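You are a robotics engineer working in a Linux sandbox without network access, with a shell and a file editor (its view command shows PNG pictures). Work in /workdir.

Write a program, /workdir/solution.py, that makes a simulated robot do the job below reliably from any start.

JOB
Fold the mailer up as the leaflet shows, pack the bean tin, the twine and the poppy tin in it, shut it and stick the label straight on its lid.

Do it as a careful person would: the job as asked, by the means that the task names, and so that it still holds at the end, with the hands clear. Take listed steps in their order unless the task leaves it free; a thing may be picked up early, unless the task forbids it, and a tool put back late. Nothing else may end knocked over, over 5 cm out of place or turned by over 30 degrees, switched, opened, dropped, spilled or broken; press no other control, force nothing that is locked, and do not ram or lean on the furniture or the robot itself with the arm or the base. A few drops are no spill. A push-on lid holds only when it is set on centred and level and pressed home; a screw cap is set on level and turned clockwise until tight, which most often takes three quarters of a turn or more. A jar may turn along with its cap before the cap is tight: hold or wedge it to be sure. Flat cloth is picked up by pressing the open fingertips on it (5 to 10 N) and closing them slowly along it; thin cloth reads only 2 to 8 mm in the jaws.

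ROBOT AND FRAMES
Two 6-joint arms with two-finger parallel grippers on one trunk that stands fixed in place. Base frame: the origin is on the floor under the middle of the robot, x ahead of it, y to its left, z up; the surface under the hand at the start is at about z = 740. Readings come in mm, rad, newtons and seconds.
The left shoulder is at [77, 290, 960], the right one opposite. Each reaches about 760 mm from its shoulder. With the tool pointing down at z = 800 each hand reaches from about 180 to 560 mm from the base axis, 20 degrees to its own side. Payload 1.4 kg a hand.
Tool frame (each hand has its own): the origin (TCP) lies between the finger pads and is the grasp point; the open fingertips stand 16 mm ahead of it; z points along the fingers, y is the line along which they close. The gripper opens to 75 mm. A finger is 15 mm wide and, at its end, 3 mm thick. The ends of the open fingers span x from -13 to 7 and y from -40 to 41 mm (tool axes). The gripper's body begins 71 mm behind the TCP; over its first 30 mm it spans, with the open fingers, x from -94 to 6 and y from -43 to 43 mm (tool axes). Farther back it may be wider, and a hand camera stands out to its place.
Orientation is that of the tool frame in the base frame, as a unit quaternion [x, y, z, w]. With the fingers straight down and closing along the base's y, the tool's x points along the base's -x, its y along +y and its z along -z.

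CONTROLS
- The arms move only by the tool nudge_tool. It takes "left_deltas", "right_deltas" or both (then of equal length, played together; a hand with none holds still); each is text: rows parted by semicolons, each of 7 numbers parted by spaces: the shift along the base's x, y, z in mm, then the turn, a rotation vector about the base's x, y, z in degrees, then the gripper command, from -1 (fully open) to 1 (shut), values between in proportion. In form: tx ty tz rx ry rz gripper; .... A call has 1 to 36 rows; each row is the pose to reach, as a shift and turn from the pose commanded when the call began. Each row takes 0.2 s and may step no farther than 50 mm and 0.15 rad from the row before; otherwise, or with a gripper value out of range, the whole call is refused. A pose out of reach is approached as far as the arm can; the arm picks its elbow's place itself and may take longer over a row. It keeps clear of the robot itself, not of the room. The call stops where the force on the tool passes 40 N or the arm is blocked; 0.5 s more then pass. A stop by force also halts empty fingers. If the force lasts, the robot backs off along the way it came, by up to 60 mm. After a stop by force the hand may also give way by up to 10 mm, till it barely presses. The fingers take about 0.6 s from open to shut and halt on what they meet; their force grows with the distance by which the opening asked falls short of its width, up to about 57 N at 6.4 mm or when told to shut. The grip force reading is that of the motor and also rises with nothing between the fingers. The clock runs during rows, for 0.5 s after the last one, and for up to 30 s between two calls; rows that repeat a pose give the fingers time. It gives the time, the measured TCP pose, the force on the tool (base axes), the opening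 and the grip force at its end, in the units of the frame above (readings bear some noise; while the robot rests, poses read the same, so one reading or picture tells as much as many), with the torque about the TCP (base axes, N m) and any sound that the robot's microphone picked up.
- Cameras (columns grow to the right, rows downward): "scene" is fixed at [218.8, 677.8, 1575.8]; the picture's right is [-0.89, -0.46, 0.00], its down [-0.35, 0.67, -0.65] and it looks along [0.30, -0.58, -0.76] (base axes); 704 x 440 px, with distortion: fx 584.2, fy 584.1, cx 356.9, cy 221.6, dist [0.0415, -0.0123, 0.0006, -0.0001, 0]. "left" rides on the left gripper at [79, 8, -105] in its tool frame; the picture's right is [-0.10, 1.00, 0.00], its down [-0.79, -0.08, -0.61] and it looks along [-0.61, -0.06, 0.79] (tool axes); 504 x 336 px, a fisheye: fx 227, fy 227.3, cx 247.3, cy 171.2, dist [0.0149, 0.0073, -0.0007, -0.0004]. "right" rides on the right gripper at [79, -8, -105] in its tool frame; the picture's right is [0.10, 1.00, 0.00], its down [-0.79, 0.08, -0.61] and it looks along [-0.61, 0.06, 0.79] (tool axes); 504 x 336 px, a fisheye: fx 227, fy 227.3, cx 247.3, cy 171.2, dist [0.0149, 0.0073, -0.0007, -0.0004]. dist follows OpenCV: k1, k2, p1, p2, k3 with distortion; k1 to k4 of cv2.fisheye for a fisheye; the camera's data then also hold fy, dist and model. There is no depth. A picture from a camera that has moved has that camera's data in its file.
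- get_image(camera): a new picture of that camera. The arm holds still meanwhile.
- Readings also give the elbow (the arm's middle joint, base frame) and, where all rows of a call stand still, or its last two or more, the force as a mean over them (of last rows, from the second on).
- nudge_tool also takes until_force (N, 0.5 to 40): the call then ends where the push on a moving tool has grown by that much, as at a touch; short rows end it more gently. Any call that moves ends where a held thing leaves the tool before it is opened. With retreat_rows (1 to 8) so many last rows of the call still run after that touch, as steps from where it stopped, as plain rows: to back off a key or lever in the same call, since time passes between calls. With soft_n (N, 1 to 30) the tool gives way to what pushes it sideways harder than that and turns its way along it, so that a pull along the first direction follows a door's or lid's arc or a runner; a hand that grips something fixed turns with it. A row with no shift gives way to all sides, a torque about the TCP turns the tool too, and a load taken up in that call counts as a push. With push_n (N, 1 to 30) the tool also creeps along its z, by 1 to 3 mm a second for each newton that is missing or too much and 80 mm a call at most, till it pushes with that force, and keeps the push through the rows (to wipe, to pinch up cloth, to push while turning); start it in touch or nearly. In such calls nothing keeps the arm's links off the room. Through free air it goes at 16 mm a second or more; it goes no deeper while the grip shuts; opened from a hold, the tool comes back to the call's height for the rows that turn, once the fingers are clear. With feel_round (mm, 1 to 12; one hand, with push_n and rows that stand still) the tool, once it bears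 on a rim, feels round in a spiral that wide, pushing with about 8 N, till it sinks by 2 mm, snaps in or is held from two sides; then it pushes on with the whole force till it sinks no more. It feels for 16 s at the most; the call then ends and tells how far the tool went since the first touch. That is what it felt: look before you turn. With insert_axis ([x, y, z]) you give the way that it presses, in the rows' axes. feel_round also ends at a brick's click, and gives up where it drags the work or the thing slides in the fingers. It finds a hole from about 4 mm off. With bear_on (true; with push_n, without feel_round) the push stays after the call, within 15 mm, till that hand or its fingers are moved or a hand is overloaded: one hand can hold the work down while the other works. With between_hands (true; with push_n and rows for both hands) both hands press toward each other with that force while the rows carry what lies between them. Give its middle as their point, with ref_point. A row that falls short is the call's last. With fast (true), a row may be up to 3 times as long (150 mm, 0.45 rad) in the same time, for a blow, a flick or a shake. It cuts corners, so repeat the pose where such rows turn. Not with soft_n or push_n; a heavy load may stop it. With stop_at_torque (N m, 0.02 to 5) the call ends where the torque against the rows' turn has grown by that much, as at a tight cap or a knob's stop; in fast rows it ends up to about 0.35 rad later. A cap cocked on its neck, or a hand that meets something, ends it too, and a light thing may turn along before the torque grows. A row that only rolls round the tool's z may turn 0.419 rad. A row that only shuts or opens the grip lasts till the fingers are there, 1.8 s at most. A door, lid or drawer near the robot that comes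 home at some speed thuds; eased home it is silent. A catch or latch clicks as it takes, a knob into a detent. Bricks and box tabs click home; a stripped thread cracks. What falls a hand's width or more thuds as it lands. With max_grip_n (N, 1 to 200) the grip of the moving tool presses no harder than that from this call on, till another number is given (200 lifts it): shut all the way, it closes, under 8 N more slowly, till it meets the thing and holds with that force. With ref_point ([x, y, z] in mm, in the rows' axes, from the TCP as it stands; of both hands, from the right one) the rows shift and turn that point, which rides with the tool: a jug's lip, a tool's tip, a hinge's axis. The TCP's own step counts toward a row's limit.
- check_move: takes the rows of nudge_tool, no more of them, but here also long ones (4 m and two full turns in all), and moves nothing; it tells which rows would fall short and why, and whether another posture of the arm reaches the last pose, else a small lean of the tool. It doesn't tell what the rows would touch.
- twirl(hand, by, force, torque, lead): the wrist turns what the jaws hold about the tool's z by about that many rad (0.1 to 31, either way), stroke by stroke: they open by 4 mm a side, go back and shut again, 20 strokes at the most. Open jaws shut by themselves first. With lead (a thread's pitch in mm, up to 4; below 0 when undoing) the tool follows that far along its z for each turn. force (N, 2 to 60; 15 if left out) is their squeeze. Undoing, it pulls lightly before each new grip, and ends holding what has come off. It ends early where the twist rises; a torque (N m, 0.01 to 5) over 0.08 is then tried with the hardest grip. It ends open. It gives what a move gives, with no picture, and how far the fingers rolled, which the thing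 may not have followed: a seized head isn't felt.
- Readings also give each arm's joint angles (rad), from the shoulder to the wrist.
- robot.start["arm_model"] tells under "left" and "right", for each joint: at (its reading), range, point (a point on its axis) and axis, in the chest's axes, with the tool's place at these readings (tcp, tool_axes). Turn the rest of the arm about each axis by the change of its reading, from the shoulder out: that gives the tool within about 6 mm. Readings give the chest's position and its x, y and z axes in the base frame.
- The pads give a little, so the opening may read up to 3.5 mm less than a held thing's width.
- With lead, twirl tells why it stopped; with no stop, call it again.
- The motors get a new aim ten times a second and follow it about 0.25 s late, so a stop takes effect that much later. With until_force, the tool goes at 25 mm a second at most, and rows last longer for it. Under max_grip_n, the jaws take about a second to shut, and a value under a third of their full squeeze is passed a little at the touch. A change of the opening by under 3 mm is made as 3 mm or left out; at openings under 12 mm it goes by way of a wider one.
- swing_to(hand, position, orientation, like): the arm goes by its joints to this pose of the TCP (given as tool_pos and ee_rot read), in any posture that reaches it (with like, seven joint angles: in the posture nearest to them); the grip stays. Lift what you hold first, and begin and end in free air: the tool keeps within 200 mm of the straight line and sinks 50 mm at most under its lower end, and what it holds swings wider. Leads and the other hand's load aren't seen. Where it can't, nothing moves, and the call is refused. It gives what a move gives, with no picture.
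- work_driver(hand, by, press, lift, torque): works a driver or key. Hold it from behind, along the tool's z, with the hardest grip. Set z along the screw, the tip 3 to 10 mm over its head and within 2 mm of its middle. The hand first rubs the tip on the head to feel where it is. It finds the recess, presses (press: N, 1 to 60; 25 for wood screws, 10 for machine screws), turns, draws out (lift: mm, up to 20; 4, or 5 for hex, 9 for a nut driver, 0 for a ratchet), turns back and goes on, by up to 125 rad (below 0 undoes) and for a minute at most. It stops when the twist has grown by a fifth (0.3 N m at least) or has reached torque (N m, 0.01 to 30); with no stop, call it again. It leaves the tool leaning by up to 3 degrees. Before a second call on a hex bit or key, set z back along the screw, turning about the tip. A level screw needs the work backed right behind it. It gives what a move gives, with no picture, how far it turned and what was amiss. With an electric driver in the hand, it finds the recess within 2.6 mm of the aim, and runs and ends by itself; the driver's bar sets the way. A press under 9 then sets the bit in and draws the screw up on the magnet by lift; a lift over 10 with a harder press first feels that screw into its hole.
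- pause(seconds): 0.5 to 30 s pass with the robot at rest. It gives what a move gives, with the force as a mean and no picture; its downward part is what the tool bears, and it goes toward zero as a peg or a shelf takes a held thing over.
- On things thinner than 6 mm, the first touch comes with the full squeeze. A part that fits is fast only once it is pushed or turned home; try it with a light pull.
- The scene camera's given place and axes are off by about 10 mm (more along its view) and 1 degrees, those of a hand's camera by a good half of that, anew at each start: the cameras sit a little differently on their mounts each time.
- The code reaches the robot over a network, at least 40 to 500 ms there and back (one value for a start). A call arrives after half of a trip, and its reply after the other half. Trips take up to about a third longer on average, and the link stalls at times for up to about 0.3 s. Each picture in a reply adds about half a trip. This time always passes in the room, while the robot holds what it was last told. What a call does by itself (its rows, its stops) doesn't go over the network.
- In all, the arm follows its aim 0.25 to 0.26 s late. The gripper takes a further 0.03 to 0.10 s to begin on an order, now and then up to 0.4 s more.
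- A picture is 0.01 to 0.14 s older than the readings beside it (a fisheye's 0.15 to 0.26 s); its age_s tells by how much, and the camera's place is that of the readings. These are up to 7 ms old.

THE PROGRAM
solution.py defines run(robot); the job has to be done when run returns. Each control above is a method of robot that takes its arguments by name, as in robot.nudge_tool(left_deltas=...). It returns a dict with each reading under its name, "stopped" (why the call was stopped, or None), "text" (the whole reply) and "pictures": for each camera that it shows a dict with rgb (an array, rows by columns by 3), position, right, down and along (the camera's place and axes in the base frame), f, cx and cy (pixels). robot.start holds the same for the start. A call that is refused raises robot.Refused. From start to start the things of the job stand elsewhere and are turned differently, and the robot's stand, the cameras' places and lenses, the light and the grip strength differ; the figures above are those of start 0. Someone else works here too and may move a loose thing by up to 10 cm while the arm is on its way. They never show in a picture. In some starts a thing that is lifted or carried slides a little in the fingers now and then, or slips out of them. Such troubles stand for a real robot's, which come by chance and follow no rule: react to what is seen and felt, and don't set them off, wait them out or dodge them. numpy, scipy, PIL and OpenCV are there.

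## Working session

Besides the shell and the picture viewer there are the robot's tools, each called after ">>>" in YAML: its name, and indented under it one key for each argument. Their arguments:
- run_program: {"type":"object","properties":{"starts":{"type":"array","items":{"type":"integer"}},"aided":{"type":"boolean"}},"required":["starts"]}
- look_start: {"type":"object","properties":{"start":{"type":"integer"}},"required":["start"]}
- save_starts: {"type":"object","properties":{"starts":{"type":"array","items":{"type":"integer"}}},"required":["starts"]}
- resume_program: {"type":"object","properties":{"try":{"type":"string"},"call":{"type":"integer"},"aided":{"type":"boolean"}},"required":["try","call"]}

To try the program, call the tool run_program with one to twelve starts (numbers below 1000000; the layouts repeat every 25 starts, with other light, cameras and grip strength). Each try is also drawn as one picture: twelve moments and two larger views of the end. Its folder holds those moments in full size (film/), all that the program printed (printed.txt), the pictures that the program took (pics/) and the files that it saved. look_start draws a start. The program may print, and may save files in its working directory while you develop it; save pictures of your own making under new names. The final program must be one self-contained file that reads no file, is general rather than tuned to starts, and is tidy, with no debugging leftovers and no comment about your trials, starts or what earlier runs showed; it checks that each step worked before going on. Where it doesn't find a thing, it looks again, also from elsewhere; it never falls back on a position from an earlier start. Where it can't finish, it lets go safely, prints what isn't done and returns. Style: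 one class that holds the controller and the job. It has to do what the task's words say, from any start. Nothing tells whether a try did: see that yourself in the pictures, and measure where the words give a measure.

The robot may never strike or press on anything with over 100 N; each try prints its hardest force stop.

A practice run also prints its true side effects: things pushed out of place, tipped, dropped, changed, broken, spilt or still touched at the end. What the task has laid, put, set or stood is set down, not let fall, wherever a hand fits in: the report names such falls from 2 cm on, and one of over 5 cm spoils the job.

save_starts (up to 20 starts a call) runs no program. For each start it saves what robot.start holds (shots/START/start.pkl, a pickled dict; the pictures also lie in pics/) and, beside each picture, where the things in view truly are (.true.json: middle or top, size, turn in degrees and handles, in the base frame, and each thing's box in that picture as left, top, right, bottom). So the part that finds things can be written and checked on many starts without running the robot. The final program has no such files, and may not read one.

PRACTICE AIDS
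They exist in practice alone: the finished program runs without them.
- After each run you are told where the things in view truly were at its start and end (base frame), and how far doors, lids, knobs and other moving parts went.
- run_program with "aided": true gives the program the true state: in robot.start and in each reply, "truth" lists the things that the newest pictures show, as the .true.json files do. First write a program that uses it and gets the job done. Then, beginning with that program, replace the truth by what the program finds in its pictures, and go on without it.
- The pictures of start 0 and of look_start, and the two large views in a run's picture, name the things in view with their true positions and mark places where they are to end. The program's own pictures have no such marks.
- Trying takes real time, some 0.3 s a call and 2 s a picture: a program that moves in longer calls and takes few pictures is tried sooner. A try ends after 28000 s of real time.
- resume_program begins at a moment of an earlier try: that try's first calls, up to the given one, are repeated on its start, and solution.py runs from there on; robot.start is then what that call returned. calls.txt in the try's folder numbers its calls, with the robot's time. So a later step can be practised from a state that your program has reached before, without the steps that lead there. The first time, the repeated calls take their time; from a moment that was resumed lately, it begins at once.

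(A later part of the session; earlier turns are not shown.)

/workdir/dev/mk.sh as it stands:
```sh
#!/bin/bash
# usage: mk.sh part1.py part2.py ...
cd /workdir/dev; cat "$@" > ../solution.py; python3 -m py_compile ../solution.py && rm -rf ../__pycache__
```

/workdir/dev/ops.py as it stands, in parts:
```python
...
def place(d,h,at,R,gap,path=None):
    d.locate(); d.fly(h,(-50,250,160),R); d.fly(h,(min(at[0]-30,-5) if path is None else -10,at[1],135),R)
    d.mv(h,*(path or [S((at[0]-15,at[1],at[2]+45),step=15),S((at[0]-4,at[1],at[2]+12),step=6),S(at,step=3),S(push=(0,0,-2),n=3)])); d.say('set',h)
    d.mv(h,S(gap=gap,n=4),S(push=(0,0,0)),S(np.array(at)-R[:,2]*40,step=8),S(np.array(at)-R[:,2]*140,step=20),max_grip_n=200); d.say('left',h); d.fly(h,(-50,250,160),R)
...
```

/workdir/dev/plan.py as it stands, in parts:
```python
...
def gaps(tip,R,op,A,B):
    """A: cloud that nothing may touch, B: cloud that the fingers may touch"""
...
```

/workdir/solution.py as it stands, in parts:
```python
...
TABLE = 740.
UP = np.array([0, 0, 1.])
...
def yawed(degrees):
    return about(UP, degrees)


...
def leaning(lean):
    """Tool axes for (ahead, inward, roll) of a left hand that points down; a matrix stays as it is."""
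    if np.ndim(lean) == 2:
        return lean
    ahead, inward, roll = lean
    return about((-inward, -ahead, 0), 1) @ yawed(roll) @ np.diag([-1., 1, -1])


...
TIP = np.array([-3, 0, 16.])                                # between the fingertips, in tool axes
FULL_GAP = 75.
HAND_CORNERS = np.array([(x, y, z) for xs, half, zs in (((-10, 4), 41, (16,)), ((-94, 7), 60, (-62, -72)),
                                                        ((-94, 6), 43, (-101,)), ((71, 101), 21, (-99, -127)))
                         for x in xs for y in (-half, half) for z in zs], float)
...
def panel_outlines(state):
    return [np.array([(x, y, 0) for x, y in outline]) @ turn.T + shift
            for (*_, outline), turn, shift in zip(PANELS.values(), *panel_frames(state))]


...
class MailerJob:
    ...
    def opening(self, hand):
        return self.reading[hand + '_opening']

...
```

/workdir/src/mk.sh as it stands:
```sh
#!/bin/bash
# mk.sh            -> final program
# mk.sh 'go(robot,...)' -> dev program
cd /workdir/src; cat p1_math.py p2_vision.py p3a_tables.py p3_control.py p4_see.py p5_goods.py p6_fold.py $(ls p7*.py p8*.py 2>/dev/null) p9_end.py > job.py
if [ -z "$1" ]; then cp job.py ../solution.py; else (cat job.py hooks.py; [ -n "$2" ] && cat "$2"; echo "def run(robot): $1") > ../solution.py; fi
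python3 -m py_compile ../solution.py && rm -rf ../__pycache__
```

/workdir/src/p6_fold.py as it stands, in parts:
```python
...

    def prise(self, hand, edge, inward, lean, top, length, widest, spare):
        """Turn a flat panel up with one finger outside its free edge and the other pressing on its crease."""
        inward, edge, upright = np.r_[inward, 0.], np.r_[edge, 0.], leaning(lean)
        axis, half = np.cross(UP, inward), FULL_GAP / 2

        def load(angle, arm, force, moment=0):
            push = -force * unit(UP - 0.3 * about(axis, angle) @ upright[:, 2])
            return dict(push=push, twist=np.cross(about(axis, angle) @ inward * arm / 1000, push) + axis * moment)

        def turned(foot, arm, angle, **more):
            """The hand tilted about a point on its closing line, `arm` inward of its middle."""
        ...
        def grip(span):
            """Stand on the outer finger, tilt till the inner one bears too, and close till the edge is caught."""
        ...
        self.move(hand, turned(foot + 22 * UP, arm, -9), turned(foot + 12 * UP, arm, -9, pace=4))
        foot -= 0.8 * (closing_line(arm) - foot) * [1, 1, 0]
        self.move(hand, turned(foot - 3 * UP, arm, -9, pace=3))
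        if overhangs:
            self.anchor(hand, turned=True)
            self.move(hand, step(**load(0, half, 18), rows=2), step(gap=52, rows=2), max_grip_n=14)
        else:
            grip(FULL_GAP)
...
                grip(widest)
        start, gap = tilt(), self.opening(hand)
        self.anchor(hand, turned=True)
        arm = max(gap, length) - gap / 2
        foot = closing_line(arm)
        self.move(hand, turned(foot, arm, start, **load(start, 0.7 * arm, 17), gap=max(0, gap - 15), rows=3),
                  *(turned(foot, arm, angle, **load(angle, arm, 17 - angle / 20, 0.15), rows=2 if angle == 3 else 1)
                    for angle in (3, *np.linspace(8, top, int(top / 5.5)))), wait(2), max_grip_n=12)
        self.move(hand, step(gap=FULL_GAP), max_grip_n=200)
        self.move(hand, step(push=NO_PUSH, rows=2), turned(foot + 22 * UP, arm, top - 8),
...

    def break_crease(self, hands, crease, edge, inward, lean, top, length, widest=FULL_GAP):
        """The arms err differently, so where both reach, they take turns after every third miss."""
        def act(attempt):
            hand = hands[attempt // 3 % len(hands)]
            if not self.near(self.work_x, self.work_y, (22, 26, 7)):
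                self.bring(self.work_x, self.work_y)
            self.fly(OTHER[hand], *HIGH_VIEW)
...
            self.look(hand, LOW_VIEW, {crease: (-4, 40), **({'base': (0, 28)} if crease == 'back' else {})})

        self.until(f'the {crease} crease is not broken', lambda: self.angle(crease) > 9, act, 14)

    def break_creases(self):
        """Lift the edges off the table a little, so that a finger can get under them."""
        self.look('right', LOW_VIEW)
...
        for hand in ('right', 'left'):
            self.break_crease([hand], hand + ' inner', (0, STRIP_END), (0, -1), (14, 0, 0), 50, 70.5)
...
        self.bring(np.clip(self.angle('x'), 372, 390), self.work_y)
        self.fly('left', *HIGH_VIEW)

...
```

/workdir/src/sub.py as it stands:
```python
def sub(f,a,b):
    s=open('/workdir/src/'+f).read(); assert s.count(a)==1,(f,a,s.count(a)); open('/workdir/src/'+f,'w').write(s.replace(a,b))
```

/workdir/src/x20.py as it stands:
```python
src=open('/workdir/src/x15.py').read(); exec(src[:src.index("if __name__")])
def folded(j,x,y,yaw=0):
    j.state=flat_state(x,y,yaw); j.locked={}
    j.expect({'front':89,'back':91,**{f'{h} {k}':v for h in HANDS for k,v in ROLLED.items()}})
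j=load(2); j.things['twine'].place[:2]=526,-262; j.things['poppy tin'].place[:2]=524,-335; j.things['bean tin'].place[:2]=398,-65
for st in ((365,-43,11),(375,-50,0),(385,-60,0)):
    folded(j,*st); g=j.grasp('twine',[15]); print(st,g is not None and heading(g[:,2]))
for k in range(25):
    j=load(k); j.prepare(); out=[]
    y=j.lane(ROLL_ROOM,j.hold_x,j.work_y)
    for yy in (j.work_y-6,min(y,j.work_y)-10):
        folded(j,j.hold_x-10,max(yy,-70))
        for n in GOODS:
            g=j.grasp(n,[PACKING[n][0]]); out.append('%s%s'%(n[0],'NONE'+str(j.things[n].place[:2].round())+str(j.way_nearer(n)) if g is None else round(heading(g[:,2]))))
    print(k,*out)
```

```bash
cd /workdir/src; python3 - <<'EOF'
from sub import sub
f='p6_fold.py'
sub(f,'''    def prise(self, hand, edge, inward, lean, top, length, widest, spare):
        """Turn a flat panel up with one finger outside its free edge and the other pressing on its crease."""
''','''    def prise(self, hand, edge, inward, lean, top, length, gaps, spare):
        """Turn a flat panel up with one finger outside its free edge and the other pressing on its crease.

        The grip holds only with an opening within `gaps`, which puts the inner finger on the panel, close to the crease.
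        """
''')
sub(f,'''            if self.opening(hand) < min(length - 3.5, widest - 12):
                grip(widest)
''','''            if not gaps[0] <= self.opening(hand) <= gaps[1]:
                grip(min(FULL_GAP, gaps[1] + 1))
''')
sub(f,"def break_crease(self, hands, crease, edge, inward, lean, top, length, widest=FULL_GAP):","def break_crease(self, hands, crease, *grip):")
sub(f,"self.prise(hand, edge, inward, lean, top, length, widest, (5, 8, 3)[attempt % 3])","self.prise(hand, *grip, (5, 8, 3)[attempt % 3])")
sub(f,"self.break_crease(('right', 'left'), 'front', (-134.3, 70), (1, 0), (0, 10, -90), 45, 73)","self.break_crease(['right'], 'front', (-134.3, 70), (1, 0), (0, 10, -90), 45, 73, (69.5, 76))")
sub(f,"(14, 0, 0), 50, 70.5)","(14, 0, 0), 50, 70.5, (67, 76))")
sub(f,"self.break_crease(('right', 'left'), 'back', (131.4, 123), (-1, 0), (0, -5, -90), 62, 70, 70)","self.break_crease(['right', 'left'], 'back', (131.4, 123), (-1, 0), (0, -5, -90), 62, 70, (64.5, 68))")
sub(f,"The grip holds only with an opening within `gaps`, which puts the inner finger on the panel, close to the crease.","The grip holds with an opening within `gaps`, which puts the inner finger on the panel, close to the crease.")
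EOF
./mk.sh; awk 'length>120{print FILENAME": "FNR": "length}' ../solution.py; diff ../final_v2.py ../solution.py
cat > x22.py <<'EOF'
src=open('/workdir/src/x20.py').read(); exec(src[:src.index("j=load(2)")])
j=load(2); j.things['twine'].place[:2]=526,-262; j.things['poppy tin'].place[:2]=524,-335; j.things['bean tin'].place[:2]=398,-65
for st in ((365,-43,11),(370,-45,3),(385,-50,0)):
    folded(j,*st); lid=[c[:2].tolist() for o in panel_outlines(j.state) for c in o if c[2]>TABLE+100]; out=[]
    for yaw in range(-105,106,15):
        turn=yawed(yaw)@leaning((15,0,0)); c=j.things['twine'].place+4*UP+(HAND_CORNERS-TIP)@turn.T; h=cv2.convexHull(np.float32(c[:,:2]))
        out.append('%d:%d'%(yaw,min(-cv2.pointPolygonTest(h,p,True)-10 for p in lid)))
    print(st,*out)
EOF
python3 x22.py; python3 x15.py | grep -c BARRED; python3 x15.py | grep -i cannot; cp ../solution.py ../final_v3.py
```

```text
684,685c684,685
< # Gripping a flat panel between its edge and its face: (the hand's tilt, where the load bears, gap).
< PRISE_STEPS = (-3.3, 0, 75), (-2.6, 10, 70), (-2.1, 15, 65), (-1.6, 20, 61), (-1, 20, 57), (-0.3, 20, 53)
---
> # Gripping a flat panel between its edge and its face: (the hand's tilt, where the load bears, the jaws' travel).
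> PRISE_STEPS = (-3.3, 0, 0), (-2.6, 10, 5), (-2.1, 15, 10), (-1.6, 20, 14), (-1, 20, 18), (-0.3, 20, 22)
1323c1323
<         thing = self.things[name]
---
>         thing, panels = self.things[name], panel_outlines(self.state)
1325,1326c1325,1326
<         others += [np.float32(outline[:, :2])
<                    for outline in panel_outlines(self.state) if outline[:, 2].max() > TABLE + 25]
---
>         others += [np.float32(outline[:, :2]) for outline in panels if outline[:, 2].max() > TABLE + 25]
>         open_lid = [corner[:2].tolist() for outline in panels for corner in outline if corner[2] > TABLE + 100]
1333,1334d1332
<                 room = min((-cv2.pointPolygonTest(other, (tip + turn[:, 1] * k)[:2].tolist(), True)
<                             for other in others for k in (-37, 37)), default=99)
1335a1334,1337
>                 shadow = cv2.convexHull(np.float32(corners[:, :2]))
>                 room = min([99, *(-cv2.pointPolygonTest(other, (tip + turn[:, 1] * k)[:2].tolist(), True)
>                                   for other in others for k in (-37, 37)),
>                             *(-cv2.pointPolygonTest(shadow, corner, True) - 10 for corner in open_lid)])
1560,1561c1562,1566
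<     def prise(self, hand, edge, inward, lean, top, length, spare):
<         """Turn a flat panel up with one finger outside its free edge and the other pressing on its crease."""
---
>     def prise(self, hand, edge, inward, lean, top, length, gaps, spare):
>         """Turn a flat panel up with one finger outside its free edge and the other pressing on its crease.
> 
>         The grip holds with an opening within `gaps`, which puts the inner finger on the panel, close to the crease.
>         """
1580c1585
<         def grip():
---
>         def grip(span):
1586,1587c1591,1592
<                       turned(foot, -half, slope, **load(0, -15, 20), gap=FULL_GAP, rows=4))
<             for aim, bearing, gap in PRISE_STEPS:
---
>                       turned(foot, -span / 2, slope, **load(0, -15, 20), gap=span, rows=4))
>             for aim, bearing, closing in PRISE_STEPS:
1589,1591c1594,1595
<                 self.move(hand, turned(foot + inward * (FULL_GAP - gap) / 2, -half, slope, **load(0, bearing, 20),
<                                        rows=2),
<                           step(gap=gap), max_grip_n=14)
---
>                 self.move(hand, turned(foot, -(span + closing) / 2, slope, **load(0, bearing, 20), rows=2),
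>                           step(gap=span - closing), max_grip_n=14)
1605,1607c1609,1611
<             grip()
<             if self.opening(hand) < length - 3.5:
<                 grip()
---
>             grip(FULL_GAP)
>             if not gaps[0] <= self.opening(hand) <= gaps[1]:
>                 grip(min(FULL_GAP, gaps[1] + 1))
1619c1623,1624
<     def break_crease(self, hand, crease, edge, inward, lean, top, length):
---
>     def break_crease(self, hands, crease, *grip):
>         """The arms err differently, so where both reach, they take turns after every third miss."""
1620a1626
>             hand = hands[attempt // 3 % len(hands)]
1624c1630
<             self.prise(hand, edge, inward, lean, top, length, (5, 8, 3)[attempt % 3])
---
>             self.prise(hand, *grip, (5, 8, 3)[attempt % 3])
1632c1638
<         self.break_crease('right', 'front', (-134.3, 70), (1, 0), (0, 10, -90), 45, 73)
---
>         self.break_crease(['right'], 'front', (-134.3, 70), (1, 0), (0, 10, -90), 45, 73, (69.5, 76))
1634,1635c1640,1641
<             self.break_crease(hand, hand + ' inner', (0, STRIP_END), (0, -1), (14, 0, 0), 50, 70.5)
<         self.break_crease('right', 'back', (131.4, 123), (-1, 0), (0, -5, -90), 62, 70)
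---
>             self.break_crease([hand], hand + ' inner', (0, STRIP_END), (0, -1), (14, 0, 0), 50, 70.5, (67, 76))
>         self.break_crease(['right', 'left'], 'back', (131.4, 123), (-1, 0), (0, -5, -90), 62, 70, (64.5, 68))
(365, -43, 11) -105:30 -90:20 -75:4 -60:-18 -45:-33 -30:-8 -15:11 0:25 15:32 30:38 45:40 60:35 75:23 90:10 105:21
(370, -45, 3) -105:35 -90:30 -75:17 -60:-3 -45:-25 -30:-23 -15:0 0:18 15:30 30:35 45:42 60:42 75:34 90:19 105:14
(385, -50, 0) -105:25 -90:20 -75:9 -60:-10 -45:-33 -30:-30 -15:-8 0:8 15:19 30:24 45:31 60:31 75:24 90:11 105:3
0
```

>>> run_program:
  starts: [5002,5006,5010,5009,5003,5019,5014,5017,5008,5005,5012,5024]
  aided: false

```text
start 5002: the program ran to its end; ended at 1331 s after 669 calls; force stops 0; side effects: none; picture: runs/119_start5002/film.png
truly, at the start (base frame, mm): mailer middle [334.0, -46.0, 741.0], turned -71.0 degrees; bean tin middle [267.0, -289.0, 748.0], turned 60.0 degrees; mailer inside top [338.0, -44.0, 743.0], turned -71.0 degrees; twine middle [568.0, -186.0, 749.0], turned 54.0 degrees; poppy tin middle [524.0, -330.0, 748.0], turned 11.0 degrees; label middle [456.0, 367.0, 815.0], turned -88.0 degrees; mailer left outer wall middle [289.0, 82.0, 741.0], turned to 0.0 degrees (shut 90.0, open 0.0); mailer left front ear middle [202.0, 38.0, 741.0], turned to -0.0 degrees (shut 90.0, open 0.0); mailer left wall top middle [276.0, 119.0, 741.0], turned to 0.0 degrees (shut 90.0, open 0.0); mailer left inner wall middle [263.0, 156.0, 741.0], turned to 0.0 degrees (shut 90.0, open 0.0); mailer front wall middle [242.0, -78.0, 741.0], turned to 0.0 degrees (shut 90.0, open 0.0); mailer left back ear middle [384.0, 102.0, 741.0], turned to 0.0 degrees (shut 90.0, open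 0.0); mailer right front ear middle [284.0, -193.0, 741.0], turned to -0.0 degrees (shut 90.0, open 0.0); mailer back wall middle [427.0, -13.0, 741.0], turned to -0.0 degrees (shut 90.0, open 0.0); mailer right outer wall middle [379.0, -173.0, 741.0], turned to -0.0 degrees (shut 90.0, open 0.0); mailer right wall top middle [392.0, -211.0, 741.0], turned to 0.0 degrees (shut 90.0, open 0.0)
truly, at the end (base frame, mm): label middle [368.0, -33.0, 814.0], turned -94.0 degrees; mailer right wall top middle [363.0, -130.0, 815.0], turned to 88.5 degrees (shut 90.0, open 0.0); mailer right lid wing middle [364.0, -122.0, 785.0], turned to 89.2 degrees (shut 90.0, open 0.0); mailer right outer wall middle [362.0, -133.0, 778.0], turned to 89.6 degrees (shut 90.0, open 0.0); mailer right inner wall middle [363.0, -126.0, 779.0], turned to 91.0 degrees (shut 90.0, open 0.0); mailer lid middle [370.0, -35.0, 812.0], turned to 91.2 degrees (shut 90.0, open 0.0); mailer front wall middle [308.0, -30.0, 778.0], turned to 89.3 degrees (shut 90.0, open 0.0); label feeder middle [494.0, 368.0, 777.0], turned -88.0 degrees; scrap tray middle [425.0, 590.0, 752.0], turned -90.0 degrees; mailer left wall top middle [377.0, 60.0, 815.0], turned to 80.7 degrees (shut 90.0, open 0.0); mailer left inner wall middle [376.0, 56.0, 780.0], turned to 98.7 degrees (shut 90.0, open 0.0); new foam ring middle [265.0, 700.0, 754.0], turned 0.0 degrees; mailer left outer wall middle [377.0, 63.0, 778.0], turned to 89.7 degrees (shut 90.0, open 0.0)
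truly, parts that move: mailer left outer wall turns from 90 (shut) to 0 (open) degrees: 0 at the start, -0.9 to 90.4 on the way, 89.7 at the end; mailer left front ear turns from 90 (shut) to 0 (open) degrees: -0 at the start, -0 to 159.2 on the way, 89.6 at the end; mailer left wall top turns from 90 (shut) to 0 (open) degrees: 0 at the start, -5.3 to 80.7 on the way, 80.7 at the end; mailer left inner wall turns from 90 (shut) to 0 (open) degrees: 0 at the start, 0 to 108.9 on the way, 98.7 at the end; mailer front wall turns from 90 (shut) to 0 (open) degrees: 0 at the start, 0 to 124.9 on the way, 89.3 at the end; mailer left back ear turns from 90 (shut) to 0 (open) degrees: 0 at the start, -25.6 to 165.4 on the way, 89.6 at the end; mailer right front ear turns from 90 (shut) to 0 (open) degrees: -0 at the start, -0 to 156.5 on the way, 89.6 at the end; mailer back wall turns from 90 (shut) to 0 (open) degrees: -0 at the start, -0 to 154.9 on the way, 91 at the end

start 5006: the program ran to its end; ended at 1406 s after 723 calls; force stops 0; side effects: none; picture: runs/119_start5006/film.png
truly, at the start (base frame, mm): mailer middle [394.0, -23.0, 741.0], turned -72.0 degrees; bean tin middle [582.0, -199.0, 748.0], turned 139.0 degrees; mailer inside top [398.0, -21.0, 743.0], turned -72.0 degrees; twine middle [496.0, -333.0, 749.0], turned -149.0 degrees; poppy tin middle [727.0, -262.0, 748.0], turned -112.0 degrees; label middle [597.0, 300.0, 815.0], turned -78.0 degrees; mailer left outer wall middle [351.0, 105.0, 741.0], turned to 0.0 degrees (shut 90.0, open 0.0); mailer left wall top middle [339.0, 143.0, 741.0], turned to 0.0 degrees (shut 90.0, open 0.0); mailer left front ear middle [264.0, 63.0, 741.0], turned to -0.0 degrees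 (shut 90.0, open 0.0); mailer left inner wall middle [326.0, 180.0, 741.0], turned to 0.0 degrees (shut 90.0, open 0.0); mailer left back ear middle [447.0, 124.0, 741.0], turned to 0.0 degrees (shut 90.0, open 0.0); mailer front wall middle [301.0, -54.0, 741.0], turned to 0.0 degrees (shut 90.0, open 0.0); mailer back wall middle [487.0, 8.0, 741.0], turned to -0.0 degrees (shut 90.0, open 0.0); mailer left lid wing middle [542.0, 147.0, 741.0], turned to 0.0 degrees (shut 90.0, open 0.0); mailer right front ear middle [341.0, -170.0, 741.0], turned to -0.0 degrees (shut 90.0, open 0.0); mailer lid middle [579.0, 39.0, 741.0], turned to -0.0 degrees (shut 90.0, open 0.0)
truly, at the end (base frame, mm): label middle [351.0, -28.0, 814.0], turned -93.0 degrees; mailer right wall top middle [346.0, -123.0, 815.0], turned to 82.7 degrees (shut 90.0, open 0.0); mailer right outer wall middle [346.0, -126.0, 778.0], turned to 89.7 degrees (shut 90.0, open 0.0); mailer right lid wing middle [348.0, -115.0, 785.0], turned to 89.2 degrees (shut 90.0, open 0.0); mailer right inner wall middle [347.0, -119.0, 779.0], turned to 96.6 degrees (shut 90.0, open 0.0); mailer lid middle [352.0, -28.0, 812.0], turned to 91.2 degrees (shut 90.0, open 0.0); mailer front wall middle [290.0, -24.0, 778.0], turned to 89.3 degrees (shut 90.0, open 0.0); mailer left wall top middle [358.0, 67.0, 815.0], turned to 80.9 degrees (shut 90.0, open 0.0); mailer left inner wall middle [358.0, 63.0, 780.0], turned to 98.5 degrees (shut 90.0, open 0.0); mailer left outer wall middle [358.0, 70.0, 778.0], turned to 89.7 degrees (shut 90.0, open 0.0); new foam ring middle [365.0, 700.0, 754.0], turned 0.0 degrees; scrap tray middle [525.0, 590.0, 752.0], turned -90.0 degrees; label feeder middle [631.0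, 307.0, 777.0], turned -76.0 degrees
truly, parts that move: mailer left outer wall turns from 90 (shut) to 0 (open) degrees: 0 at the start, -1.1 to 90.4 on the way, 89.7 at the end; mailer left wall top turns from 90 (shut) to 0 (open) degrees: 0 at the start, -5.5 to 98.4 on the way, 80.9 at the end; mailer left front ear turns from 90 (shut) to 0 (open) degrees: -0 at the start, -0 to 157.3 on the way, 89.6 at the end; mailer left inner wall turns from 90 (shut) to 0 (open) degrees: 0 at the start, 0 to 114.4 on the way, 98.5 at the end; mailer left back ear turns from 90 (shut) to 0 (open) degrees: 0 at the start, -26.7 to 172 on the way, 89.6 at the end; mailer front wall turns from 90 (shut) to 0 (open) degrees: 0 at the start, 0 to 132.1 on the way, 89.3 at the end; mailer back wall turns from 90 (shut) to 0 (open) degrees: -0 at the start, -0 to 155.2 on the way, 91 at the end; mailer left lid wing turns from 90 (shut) to 0 (open) degrees: 0 at the start, 0 to 172 on the way, 92.4 at the end

start 5010: the program ran to its end; ended at 1336 s after 676 calls; force stops 0; side effects: none; picture: runs/119_start5010/film.png
truly, at the start (base frame, mm): mailer middle [423.0, 41.0, 741.0], turned -91.0 degrees; bean tin middle [364.0, -299.0, 748.0], turned -119.0 degrees; mailer inside top [427.0, 41.0, 743.0], turned -91.0 degrees; twine middle [490.0, -283.0, 749.0], turned 148.0 degrees; poppy tin middle [539.0, -181.0, 748.0], turned -108.0 degrees; label middle [574.0, 404.0, 815.0], turned -80.0 degrees; mailer right inner wall middle [420.0, -173.0, 741.0], turned to 0.0 degrees (shut 90.0, open 0.0); mailer right wall top middle [421.0, -134.0, 741.0], turned to 0.0 degrees (shut 90.0, open 0.0); mailer right front ear middle [325.0,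 -81.0, 741.0], turned to -0.0 degrees (shut 90.0, open 0.0); mailer right outer wall middle [421.0, -94.0, 741.0], turned to 0.0 degrees (shut 90.0, open 0.0); mailer left front ear middle [327.0, 165.0, 741.0], turned to -0.0 degrees (shut 90.0, open 0.0); mailer front wall middle [325.0, 42.0, 741.0], turned to 0.0 degrees (shut 90.0, open 0.0); mailer left outer wall middle [424.0, 176.0, 741.0], turned to 0.0 degrees (shut 90.0, open 0.0); mailer left wall top middle [425.0, 216.0, 741.0], turned to 0.0 degrees (shut 90.0, open 0.0); mailer right back ear middle [518.0, -83.0, 741.0], turned to 0.0 degrees (shut 90.0, open 0.0); mailer left inner wall middle [425.0, 255.0, 741.0], turned to 0.0 degrees (shut 90.0, open 0.0)
truly, at the end (base frame, mm): label middle [361.0, -20.0, 814.0], turned -87.0 degrees; mailer right wall top middle [365.0, -120.0, 815.0], turned to 82.3 degrees (shut 90.0, open 0.0); mailer right outer wall middle [365.0, -123.0, 778.0], turned to 89.7 degrees (shut 90.0, open 0.0); mailer right inner wall middle [365.0, -116.0, 779.0], turned to 97.1 degrees (shut 90.0, open 0.0); mailer lid middle [362.0, -25.0, 812.0], turned to 91.2 degrees (shut 90.0, open 0.0); mailer front wall middle [299.0, -27.0, 778.0], turned to 89.3 degrees (shut 90.0, open 0.0); mailer left wall top middle [358.0, 70.0, 815.0], turned to 81.3 degrees (shut 90.0, open 0.0); mailer left inner wall middle [358.0, 67.0, 780.0], turned to 98.0 degrees (shut 90.0, open 0.0); mailer left outer wall middle [358.0, 74.0, 778.0], turned to 89.7 degrees (shut 90.0, open 0.0); new foam ring middle [415.0, 700.0, 754.0], turned 0.0 degrees; label feeder middle [611.0, 411.0, 777.0], turned -80.0 degrees; scrap tray middle [575.0, 590.0, 752.0], turned -90.0 degrees
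truly, parts that move: mailer right inner wall turns from 90 (shut) to 0 (open) degrees: 0 at the start, 0 to 108.7 on the way, 97.1 at the end; mailer right wall top turns from 90 (shut) to 0 (open) degrees: 0 at the start, -0.8 to 98.2 on the way, 82.3 at the end; mailer right front ear turns from 90 (shut) to 0 (open) degrees: -0 at the start, -0 to 155.3 on the way, 89.6 at the end; mailer right outer wall turns from 90 (shut) to 0 (open) degrees: 0 at the start, 0 to 90.4 on the way, 89.7 at the end; mailer left front ear turns from 90 (shut) to 0 (open) degrees: -0 at the start, -0 to 157.5 on the way, 89.6 at the end; mailer front wall turns from 90 (shut) to 0 (open) degrees: 0 at the start, 0 to 131.4 on the way, 89.3 at the end; mailer left outer wall turns from 90 (shut) to 0 (open) degrees: 0 at the start, -0.8 to 90.4 on the way, 89.7 at the end; mailer left wall top turns from 90 (shut) to 0 (open) degrees: 0 at the start, -5.2 to 98.5 on the way, 81.3 at the end

start 5009: the program ran to its end; ended at 1377 s after 680 calls; force stops 0; side effects: none; picture: runs/119_start5009/film.png
truly, at the start (base frame, mm): mailer middle [331.0, -93.0, 741.0], turned -76.0 degrees; bean tin middle [367.0, -428.0, 748.0], turned -147.0 degrees; mailer inside top [335.0, -92.0, 743.0], turned -76.0 degrees; twine middle [591.0, -384.0, 749.0], turned 123.0 degrees; poppy tin middle [536.0, -279.0, 748.0], turned -65.0 degrees; label middle [303.0, 336.0, 815.0], turned -123.0 degrees; mailer left outer wall middle [299.0, 38.0, 741.0], turned to 0.0 degrees (shut 90.0, open 0.0); mailer left wall top middle [289.0, 77.0, 741.0], turned to 0.0 degrees (shut 90.0, open 0.0); mailer left front ear middle [208.0, 3.0, 741.0], turned to -0.0 degrees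 (shut 90.0, open 0.0); mailer left inner wall middle [280.0, 115.0, 741.0], turned to 0.0 degrees (shut 90.0, open 0.0); mailer left back ear middle [396.0, 49.0, 741.0], turned to 0.0 degrees (shut 90.0, open 0.0); mailer front wall middle [237.0, -117.0, 741.0], turned to 0.0 degrees (shut 90.0, open 0.0); mailer right inner wall middle [383.0, -301.0, 741.0], turned to 0.0 degrees (shut 90.0, open 0.0); mailer right wall top middle [374.0, -263.0, 741.0], turned to 0.0 degrees (shut 90.0, open 0.0); mailer back wall middle [427.0, -69.0, 741.0], turned to -0.0 degrees (shut 90.0, open 0.0); mailer right front ear middle [267.0, -235.0, 741.0], turned to -0.0 degrees (shut 90.0, open 0.0)
truly, at the end (base frame, mm): label middle [473.0, -47.0, 814.0], turned -120.0 degrees; mailer right wall top middle [436.0, -131.0, 815.0], turned to 81.3 degrees (shut 90.0, open 0.0); mailer right outer wall middle [434.0, -134.0, 778.0], turned to 89.7 degrees (shut 90.0, open 0.0); mailer right inner wall middle [437.0, -127.0, 780.0], turned to 98.1 degrees (shut 90.0, open 0.0); label feeder middle [335.0, 315.0, 777.0], turned -124.0 degrees; mailer lid middle [481.0, -47.0, 812.0], turned to 91.2 degrees (shut 90.0, open 0.0); mailer front wall middle [426.0, -18.0, 778.0], turned to 89.3 degrees (shut 90.0, open 0.0); new foam ring middle [315.0, 600.0, 754.0], turned 0.0 degrees; scrap tray middle [475.0, 490.0, 752.0], turned -90.0 degrees; mailer left wall top middle [526.0, 37.0, 815.0], turned to 80.6 degrees (shut 90.0, open 0.0); mailer left inner wall middle [524.0, 34.0, 780.0], turned to 98.8 degrees (shut 90.0, open 0.0); mailer left outer wall middle [527.0, 40.0, 778.0], turned to 89.7 degrees (shut 90.0, open 0.0); clogged foam ring middle [575.0, 610.0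, 754.0], turned 0.0 degrees; cat fountain bowl middle [445.0, 750.0, 789.0], turned -90.0 degrees
truly, parts that move: mailer left outer wall turns from 90 (shut) to 0 (open) degrees: 0 at the start, -0.9 to 90.4 on the way, 89.7 at the end; mailer left wall top turns from 90 (shut) to 0 (open) degrees: 0 at the start, -5.3 to 98.4 on the way, 80.6 at the end; mailer left front ear turns from 90 (shut) to 0 (open) degrees: -0 at the start, -0 to 157.8 on the way, 89.6 at the end; mailer left inner wall turns from 90 (shut) to 0 (open) degrees: 0 at the start, 0 to 107.8 on the way, 98.8 at the end; mailer left back ear turns from 90 (shut) to 0 (open) degrees: 0 at the start, -22.8 to 169.6 on the way, 89.6 at the end; mailer front wall turns from 90 (shut) to 0 (open) degrees: 0 at the start, 0 to 129.9 on the way, 89.3 at the end; mailer right inner wall turns from 90 (shut) to 0 (open) degrees: 0 at the start, 0 to 110.3 on the way, 98.1 at the end; mailer right wall top turns from 90 (shut) to 0 (open) degrees: 0 at the start, -0.6 to 98.4 on the way, 81.3 at the end

start 5003: the program ran to its end; ended at 1010 s after 527 calls; force stops 0; side effects: none; picture: runs/119_start5003/film.png
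truly, at the start (base frame, mm): mailer middle [322.0, 20.0, 741.0], turned -127.0 degrees; bean tin middle [364.0, -285.0, 748.0], turned 19.0 degrees; mailer inside top [325.0, 18.0, 743.0], turned -127.0 degrees; twine middle [456.0, -355.0, 749.0], turned 100.0 degrees; poppy tin middle [564.0, -319.0, 748.0], turned -44.0 degrees; label middle [476.0, 386.0, 815.0], turned -126.0 degrees; mailer front wall middle [244.0, 79.0, 741.0], turned to 0.0 degrees (shut 90.0, open 0.0); mailer right front ear middle [172.0, -21.0, 741.0], turned to -0.0 degrees (shut 90.0, open 0.0); mailer left front ear middle [318.0, 176.0, 741.0], turned to -0.0 degrees (shut 90.0, open 0.0); mailer right outer wall middle [242.0, -88.0, 741.0], turned to -0.0 degrees (shut 90.0, open 0.0); mailer left outer wall middle [403.0, 129.0, 741.0], turned to 0.0 degrees (shut 90.0, open 0.0); mailer back wall middle [401.0, -38.0, 741.0], turned to -0.0 degrees (shut 90.0, open 0.0); mailer right wall top middle [218.0, -120.0, 741.0], turned to 0.0 degrees (shut 90.0, open 0.0); mailer left wall top middle [426.0, 161.0, 741.0], turned to 0.0 degrees (shut 90.0, open 0.0); mailer right back ear middle [327.0, -136.0, 741.0], turned to 0.0 degrees (shut 90.0, open 0.0); mailer left back ear middle [473.0, 61.0, 741.0], turned to 0.0 degrees (shut 90.0, open 0.0)
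truly, at the end (base frame, mm): mailer middle [288.0, -99.0, 741.0], turned -176.0 degrees; bean tin middle [494.0, -278.0, 748.0], turned 1.0 degrees; mailer inside top [289.0, -103.0, 743.0], turned -176.0 degrees; twine middle [503.0, -357.0, 749.0], turned 26.0 degrees; poppy tin middle [564.0, -319.0, 748.0], turned -44.0 degrees; label middle [476.0, 386.0, 815.0], turned -126.0 degrees; mailer left lid wing middle [403.0, -106.0, 854.0], turned to -12.6 degrees (shut 90.0, open 0.0); mailer tuck flap middle [284.0, -35.0, 903.0], turned to -0.3 degrees (shut 90.0, open 0.0); mailer left wall top middle [383.0, -93.0, 814.0], turned to 92.4 degrees (shut 90.0, open 0.0); mailer left outer wall middle [387.0, -92.0, 778.0], turned to 89.6 degrees (shut 90.0, open 0.0); mailer left inner wall middle [380.0, -93.0, 778.0], turned to 87.0 degrees (shut 90.0, open 0.0); mailer lid middle [289.0, -111.0, 849.0], turned to 54.1 degrees (shut 90.0, open 0.0); mailer back wall middle [293.0, -160.0, 778.0], turned to 90.7 degrees (shut 90.0, open 0.0); mailer front wall middle [284.0, -38.0, 778.0], turned to 89.7 degrees (shut 90.0, open 0.0); label feeder middle [506.0, 364.0, 777.0], turned -126.0 degrees; mailer right wall top middle [193.0, -106.0, 814.0], turned to 94.4 degrees (shut 90.0, open 0.0)
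truly, parts that move: mailer front wall turns from 90 (shut) to 0 (open) degrees: 0 at the start, 0 to 125.5 on the way, 89.7 at the end; mailer right front ear turns from 90 (shut) to 0 (open) degrees: -0 at the start, -0 to 155.4 on the way, 89.6 at the end; mailer left front ear turns from 90 (shut) to 0 (open) degrees: -0 at the start, -0 to 155.3 on the way, 89.6 at the end; mailer right outer wall turns from 90 (shut) to 0 (open) degrees: -0 at the start, -0 to 90.4 on the way, 89.7 at the end; mailer left outer wall turns from 90 (shut) to 0 (open) degrees: 0 at the start, -0.9 to 90.4 on the way, 89.6 at the end; mailer back wall turns from 90 (shut) to 0 (open) degrees: -0 at the start, -0 to 154.8 on the way, 90.7 at the end; mailer right wall top turns from 90 (shut) to 0 (open) degrees: 0 at the start, -0.6 to 98.3 on the way, 94.4 at the end; mailer left wall top turns from 90 (shut) to 0 (open) degrees: 0 at the start, -5.2 to 98.4 on the way, 92.4 at the end
Setback in packing: the left hand cannot reach [ 815. -126. 1123.].
Setback in packing: the left hand cannot reach [ 815. -126. 1123.].
Not done: packing, the wings, shutting the lid, laying the label, pressing the label on.

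start 5019: the program ran to its end; ended at 1396 s after 648 calls; force stops 0; side effects: none; picture: runs/119_start5019/film.png
truly, at the start (base frame, mm): mailer middle [404.0, 58.0, 741.0], turned -84.0 degrees; bean tin middle [282.0, -161.0, 748.0], turned -88.0 degrees; mailer inside top [408.0, 59.0, 743.0], turned -84.0 degrees; twine middle [335.0, -242.0, 749.0], turned -174.0 degrees; poppy tin middle [593.0, -210.0, 748.0], turned -148.0 degrees; label middle [513.0, 297.0, 815.0], turned -67.0 degrees; mailer left front ear middle [294.0, 169.0, 741.0], turned to -0.0 degrees (shut 90.0, open 0.0); mailer front wall middle [307.0, 47.0, 741.0], turned to 0.0 degrees (shut 90.0, open 0.0); mailer left outer wall middle [388.0, 192.0, 741.0], turned to 0.0 degrees (shut 90.0, open 0.0); mailer left wall top middle [384.0, 232.0, 741.0], turned to 0.0 degrees (shut 90.0, open 0.0); mailer left inner wall middle [380.0, 271.0, 741.0], turned to 0.0 degrees (shut 90.0, open 0.0); mailer left back ear middle [486.0, 191.0, 741.0], turned to 0.0 degrees (shut 90.0, open 0.0); mailer back wall middle [501.0, 69.0, 741.0], turned to -0.0 degrees (shut 90.0, open 0.0); mailer right front ear middle [321.0, -75.0, 741.0], turned to -0.0 degrees (shut 90.0, open 0.0); mailer right outer wall middle [419.0, -76.0, 741.0], turned to -0.0 degrees (shut 90.0, open 0.0); label feeder middle [548.0, 311.0, 777.0], turned -67.0 degrees
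truly, at the end (base frame, mm): label middle [380.0, -20.0, 814.0], turned -89.0 degrees; mailer right wall top middle [380.0, -121.0, 815.0], turned to 81.0 degrees (shut 90.0, open 0.0); mailer right outer wall middle [380.0, -125.0, 778.0], turned to 89.7 degrees (shut 90.0, open 0.0); mailer right inner wall middle [380.0, -117.0, 780.0], turned to 98.4 degrees (shut 90.0, open 0.0); mailer lid middle [380.0, -26.0, 812.0], turned to 91.2 degrees (shut 90.0, open 0.0); mailer front wall middle [318.0, -27.0, 778.0], turned to 89.3 degrees (shut 90.0, open 0.0); mailer back wall middle [440.0, -26.0, 778.0], turned to 91.0 degrees (shut 90.0, open 0.0); mailer left wall top middle [379.0, 69.0, 815.0], turned to 80.1 degrees (shut 90.0, open 0.0); scrap tray middle [475.0, 590.0, 752.0], turned -90.0 degrees; new foam ring middle [315.0, 700.0, 754.0], turned 0.0 degrees; mailer left inner wall middle [379.0, 65.0, 780.0], turned to 99.3 degrees (shut 90.0, open 0.0); mailer left outer wall middle [379.0, 72.0, 778.0], turned to 89.7 degrees (shut 90.0, open 0.0); label feeder middle [548.0, 311.0, 777.0], turned -67.0 degrees
truly, parts that move: mailer left front ear turns from 90 (shut) to 0 (open) degrees: -0 at the start, -0 to 158.3 on the way, 89.6 at the end; mailer front wall turns from 90 (shut) to 0 (open) degrees: 0 at the start, 0 to 127.4 on the way, 89.3 at the end; mailer left outer wall turns from 90 (shut) to 0 (open) degrees: 0 at the start, -0.9 to 90.4 on the way, 89.7 at the end; mailer left wall top turns from 90 (shut) to 0 (open) degrees: 0 at the start, -5.3 to 98.4 on the way, 80.1 at the end; mailer left inner wall turns from 90 (shut) to 0 (open) degrees: 0 at the start, 0 to 114.1 on the way, 99.3 at the end; mailer left back ear turns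 from 90 (shut) to 0 (open) degrees: 0 at the start, -31.7 to 167.6 on the way, 89.6 at the end; mailer back wall turns from 90 (shut) to 0 (open) degrees: -0 at the start, -0 to 156.5 on the way, 91 at the end; mailer right front ear turns from 90 (shut) to 0 (open) degrees: -0 at the start, -0 to 157.1 on the way, 89.6 at the end

start 5014: the program ran to its end; ended at 1432 s after 673 calls; force stops 0; side effects: none; picture: runs/119_start5014/film.png
truly, at the start (base frame, mm): mailer middle [374.0, -34.0, 741.0], turned -86.0 degrees; bean tin middle [539.0, -339.0, 748.0], turned -24.0 degrees; mailer inside top [378.0, -34.0, 743.0], turned -86.0 degrees; twine middle [294.0, -371.0, 749.0], turned 0.0 degrees; poppy tin middle [427.0, -368.0, 748.0], turned -144.0 degrees; label middle [505.0, 222.0, 815.0], turned -86.0 degrees; mailer left front ear middle [268.0, 81.0, 741.0], turned to -0.0 degrees (shut 90.0, open 0.0); mailer front wall middle [277.0, -42.0, 741.0], turned to 0.0 degrees (shut 90.0, open 0.0); mailer left outer wall middle [364.0, 101.0, 741.0], turned to 0.0 degrees (shut 90.0, open 0.0); mailer left wall top middle [361.0, 140.0, 741.0], turned to 0.0 degrees (shut 90.0, open 0.0); mailer left inner wall middle [358.0, 179.0, 741.0], turned to 0.0 degrees (shut 90.0, open 0.0); mailer left back ear middle [461.0, 96.0, 741.0], turned to 0.0 degrees (shut 90.0, open 0.0); mailer right front ear middle [288.0, -164.0, 741.0], turned to -0.0 degrees (shut 90.0, open 0.0); mailer back wall middle [472.0, -26.0, 741.0], turned to -0.0 degrees (shut 90.0, open 0.0); mailer right outer wall middle [385.0, -169.0, 741.0], turned to -0.0 degrees (shut 90.0, open 0.0); mailer right wall top middle [388.0, -208.0, 741.0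], turned to 0.0 degrees (shut 90.0, open 0.0)
truly, at the end (base frame, mm): label middle [368.0, -24.0, 814.0], turned -90.0 degrees; mailer right wall top middle [364.0, -121.0, 815.0], turned to 81.2 degrees (shut 90.0, open 0.0); mailer right outer wall middle [364.0, -125.0, 778.0], turned to 89.7 degrees (shut 90.0, open 0.0); mailer right inner wall middle [364.0, -117.0, 780.0], turned to 98.1 degrees (shut 90.0, open 0.0); mailer lid middle [365.0, -26.0, 812.0], turned to 91.1 degrees (shut 90.0, open 0.0); mailer front wall middle [303.0, -26.0, 778.0], turned to 89.3 degrees (shut 90.0, open 0.0); new foam ring middle [315.0, 650.0, 754.0], turned 0.0 degrees; scrap tray middle [475.0, 540.0, 752.0], turned -90.0 degrees; mailer left wall top middle [365.0, 69.0, 815.0], turned to 80.5 degrees (shut 90.0, open 0.0); mailer left inner wall middle [365.0, 65.0, 780.0], turned to 98.9 degrees (shut 90.0, open 0.0); mailer left outer wall middle [365.0, 72.0, 778.0], turned to 89.7 degrees (shut 90.0, open 0.0); label feeder middle [543.0, 225.0, 777.0], turned -86.0 degrees
truly, parts that move: mailer left front ear turns from 90 (shut) to 0 (open) degrees: -0 at the start, -0 to 155.9 on the way, 89.6 at the end; mailer front wall turns from 90 (shut) to 0 (open) degrees: 0 at the start, 0 to 127.1 on the way, 89.3 at the end; mailer left outer wall turns from 90 (shut) to 0 (open) degrees: 0 at the start, -0.9 to 90.4 on the way, 89.7 at the end; mailer left wall top turns from 90 (shut) to 0 (open) degrees: 0 at the start, -5.3 to 98.3 on the way, 80.5 at the end; mailer left inner wall turns from 90 (shut) to 0 (open) degrees: 0 at the start, 0 to 109.7 on the way, 98.9 at the end; mailer left back ear turns from 90 (shut) to 0 (open) degrees: 0 at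 the start, -31.4 to 171 on the way, 89.6 at the end; mailer right front ear turns from 90 (shut) to 0 (open) degrees: -0 at the start, -0 to 156.5 on the way, 89.6 at the end; mailer back wall turns from 90 (shut) to 0 (open) degrees: -0 at the start, -0 to 156.6 on the way, 91 at the end

start 5017: the program ran to its end; ended at 1528 s after 666 calls; force stops 0; side effects: none; picture: runs/119_start5017/film.png
truly, at the start (base frame, mm): mailer middle [326.0, 69.0, 741.0], turned -98.0 degrees; bean tin middle [310.0, -238.0, 748.0], turned 13.0 degrees; mailer inside top [330.0, 68.0, 743.0], turned -98.0 degrees; twine middle [587.0, -163.0, 749.0], turned -139.0 degrees; poppy tin middle [427.0, -207.0, 748.0], turned 16.0 degrees; label middle [514.0, 426.0, 815.0], turned -72.0 degrees; mailer right inner wall middle [297.0, -143.0, 741.0], turned to 0.0 degrees (shut 90.0, open 0.0); mailer right wall top middle [302.0, -104.0, 741.0], turned to 0.0 degrees (shut 90.0, open 0.0); mailer right outer wall middle [307.0, -65.0, 741.0], turned to 0.0 degrees (shut 90.0, open 0.0); mailer front wall middle [229.0, 82.0, 741.0], turned to 0.0 degrees (shut 90.0, open 0.0); mailer left outer wall middle [344.0, 203.0, 741.0], turned to 0.0 degrees (shut 90.0, open 0.0); mailer left front ear middle [247.0, 204.0, 741.0], turned to -0.0 degrees (shut 90.0, open 0.0); mailer back wall middle [423.0, 56.0, 741.0], turned to -0.0 degrees (shut 90.0, open 0.0); mailer right back ear middle [405.0, -66.0, 741.0], turned to 0.0 degrees (shut 90.0, open 0.0); mailer left wall top middle [350.0, 242.0, 741.0], turned to 0.0 degrees (shut 90.0, open 0.0); mailer right front ear middle [213.0, -39.0, 741.0], turned to -0.0 degrees (shut 90.0, open 0.0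)
truly, at the end (base frame, mm): label middle [374.0, -24.0, 814.0], turned -89.0 degrees; mailer right wall top middle [377.0, -122.0, 815.0], turned to 88.6 degrees (shut 90.0, open 0.0); mailer right outer wall middle [377.0, -125.0, 778.0], turned to 89.6 degrees (shut 90.0, open 0.0); mailer right lid wing middle [378.0, -114.0, 785.0], turned to 89.2 degrees (shut 90.0, open 0.0); mailer right inner wall middle [377.0, -118.0, 779.0], turned to 90.9 degrees (shut 90.0, open 0.0); mailer lid middle [376.0, -27.0, 812.0], turned to 91.2 degrees (shut 90.0, open 0.0); mailer front wall middle [314.0, -28.0, 778.0], turned to 89.3 degrees (shut 90.0, open 0.0); mailer left wall top middle [374.0, 68.0, 815.0], turned to 80.8 degrees (shut 90.0, open 0.0); label feeder middle [548.0, 437.0, 777.0], turned -71.0 degrees; mailer left inner wall middle [374.0, 65.0, 780.0], turned to 98.5 degrees (shut 90.0, open 0.0); mailer left outer wall middle [374.0, 72.0, 778.0], turned to 89.7 degrees (shut 90.0, open 0.0); scrap tray middle [475.0, 640.0, 752.0], turned -90.0 degrees; new foam ring middle [315.0, 750.0, 754.0], turned 0.0 degrees
truly, parts that move: mailer right inner wall turns from 90 (shut) to 0 (open) degrees: 0 at the start, 0 to 108.2 on the way, 90.9 at the end; mailer right wall top turns from 90 (shut) to 0 (open) degrees: 0 at the start, -1.1 to 98.4 on the way, 88.6 at the end; mailer right outer wall turns from 90 (shut) to 0 (open) degrees: 0 at the start, 0 to 90.4 on the way, 89.6 at the end; mailer front wall turns from 90 (shut) to 0 (open) degrees: 0 at the start, 0 to 128.9 on the way, 89.3 at the end; mailer left outer wall turns from 90 (shut) to 0 (open) degrees: 0 at the start, -1 to 90.4 on the way, 89.7 at the end; mailer left front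 ear turns from 90 (shut) to 0 (open) degrees: -0 at the start, -0 to 157.7 on the way, 89.6 at the end; mailer back wall turns from 90 (shut) to 0 (open) degrees: -0 at the start, -0 to 152.4 on the way, 91 at the end; mailer right back ear turns from 90 (shut) to 0 (open) degrees: 0 at the start, -40.2 to 162.5 on the way, 89.6 at the end

start 5008: the program ran to its end; ended at 1504 s after 699 calls; force stops 0; side effects: none; picture: runs/119_start5008/film.png
truly, at the start (base frame, mm): mailer middle [355.0, 63.0, 741.0], turned -86.0 degrees; bean tin middle [266.0, -197.0, 748.0], turned 103.0 degrees; mailer inside top [359.0, 63.0, 743.0], turned -86.0 degrees; twine middle [453.0, -296.0, 749.0], turned 150.0 degrees; poppy tin middle [532.0, -178.0, 748.0], turned -14.0 degrees; label middle [370.0, 376.0, 815.0], turned -55.0 degrees; mailer front wall middle [257.0, 56.0, 741.0], turned to 0.0 degrees (shut 90.0, open 0.0); mailer left front ear middle [249.0, 178.0, 741.0], turned to -0.0 degrees (shut 90.0, open 0.0); mailer left outer wall middle [345.0, 197.0, 741.0], turned to 0.0 degrees (shut 90.0, open 0.0); mailer right front ear middle [267.0, -67.0, 741.0], turned to -0.0 degrees (shut 90.0, open 0.0); mailer left wall top middle [342.0, 237.0, 741.0], turned to 0.0 degrees (shut 90.0, open 0.0); mailer right outer wall middle [364.0, -72.0, 741.0], turned to -0.0 degrees (shut 90.0, open 0.0); mailer back wall middle [453.0, 70.0, 741.0], turned to -0.0 degrees (shut 90.0, open 0.0); mailer left inner wall middle [339.0, 276.0, 741.0], turned to 0.0 degrees (shut 90.0, open 0.0); mailer left back ear middle [442.0, 192.0, 741.0], turned to 0.0 degrees (shut 90.0, open 0.0); mailer right wall top middle [367.0, -112.0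, 741.0], turned to 0.0 degrees (shut 90.0, open 0.0)
truly, at the end (base frame, mm): label middle [362.0, -29.0, 814.0], turned -89.0 degrees; mailer right wall top middle [366.0, -127.0, 815.0], turned to 80.1 degrees (shut 90.0, open 0.0); mailer right outer wall middle [366.0, -130.0, 778.0], turned to 89.7 degrees (shut 90.0, open 0.0); mailer right inner wall middle [366.0, -123.0, 780.0], turned to 99.3 degrees (shut 90.0, open 0.0); label feeder middle [400.0, 398.0, 777.0], turned -55.0 degrees; mailer lid middle [366.0, -32.0, 812.0], turned to 91.1 degrees (shut 90.0, open 0.0); mailer front wall middle [304.0, -32.0, 778.0], turned to 89.3 degrees (shut 90.0, open 0.0); mailer left wall top middle [366.0, 63.0, 815.0], turned to 80.8 degrees (shut 90.0, open 0.0); scrap tray middle [475.0, 590.0, 752.0], turned -90.0 degrees; new foam ring middle [315.0, 700.0, 754.0], turned 0.0 degrees; mailer left inner wall middle [366.0, 60.0, 780.0], turned to 98.5 degrees (shut 90.0, open 0.0); mailer left outer wall middle [366.0, 67.0, 778.0], turned to 89.7 degrees (shut 90.0, open 0.0)
truly, parts that move: mailer front wall turns from 90 (shut) to 0 (open) degrees: 0 at the start, 0 to 127.8 on the way, 89.3 at the end; mailer left front ear turns from 90 (shut) to 0 (open) degrees: -0 at the start, -0 to 157.1 on the way, 89.6 at the end; mailer left outer wall turns from 90 (shut) to 0 (open) degrees: 0 at the start, -0.9 to 90.4 on the way, 89.7 at the end; mailer right front ear turns from 90 (shut) to 0 (open) degrees: -0 at the start, -0.4 to 155.8 on the way, 89.6 at the end; mailer left wall top turns from 90 (shut) to 0 (open) degrees: 0 at the start, -5.3 to 98.3 on the way, 80.8 at the end; mailer right outer wall turns from 90 (shut) to 0 (open)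 degrees: -0 at the start, -3.7 to 90.4 on the way, 89.7 at the end; mailer back wall turns from 90 (shut) to 0 (open) degrees: -0 at the start, -0 to 155.1 on the way, 91 at the end; mailer left inner wall turns from 90 (shut) to 0 (open) degrees: 0 at the start, 0 to 106.9 on the way, 98.5 at the end

start 5005: the program ran to its end; ended at 1480 s after 715 calls; force stops 0; side effects: none; picture: runs/119_start5005/film.png
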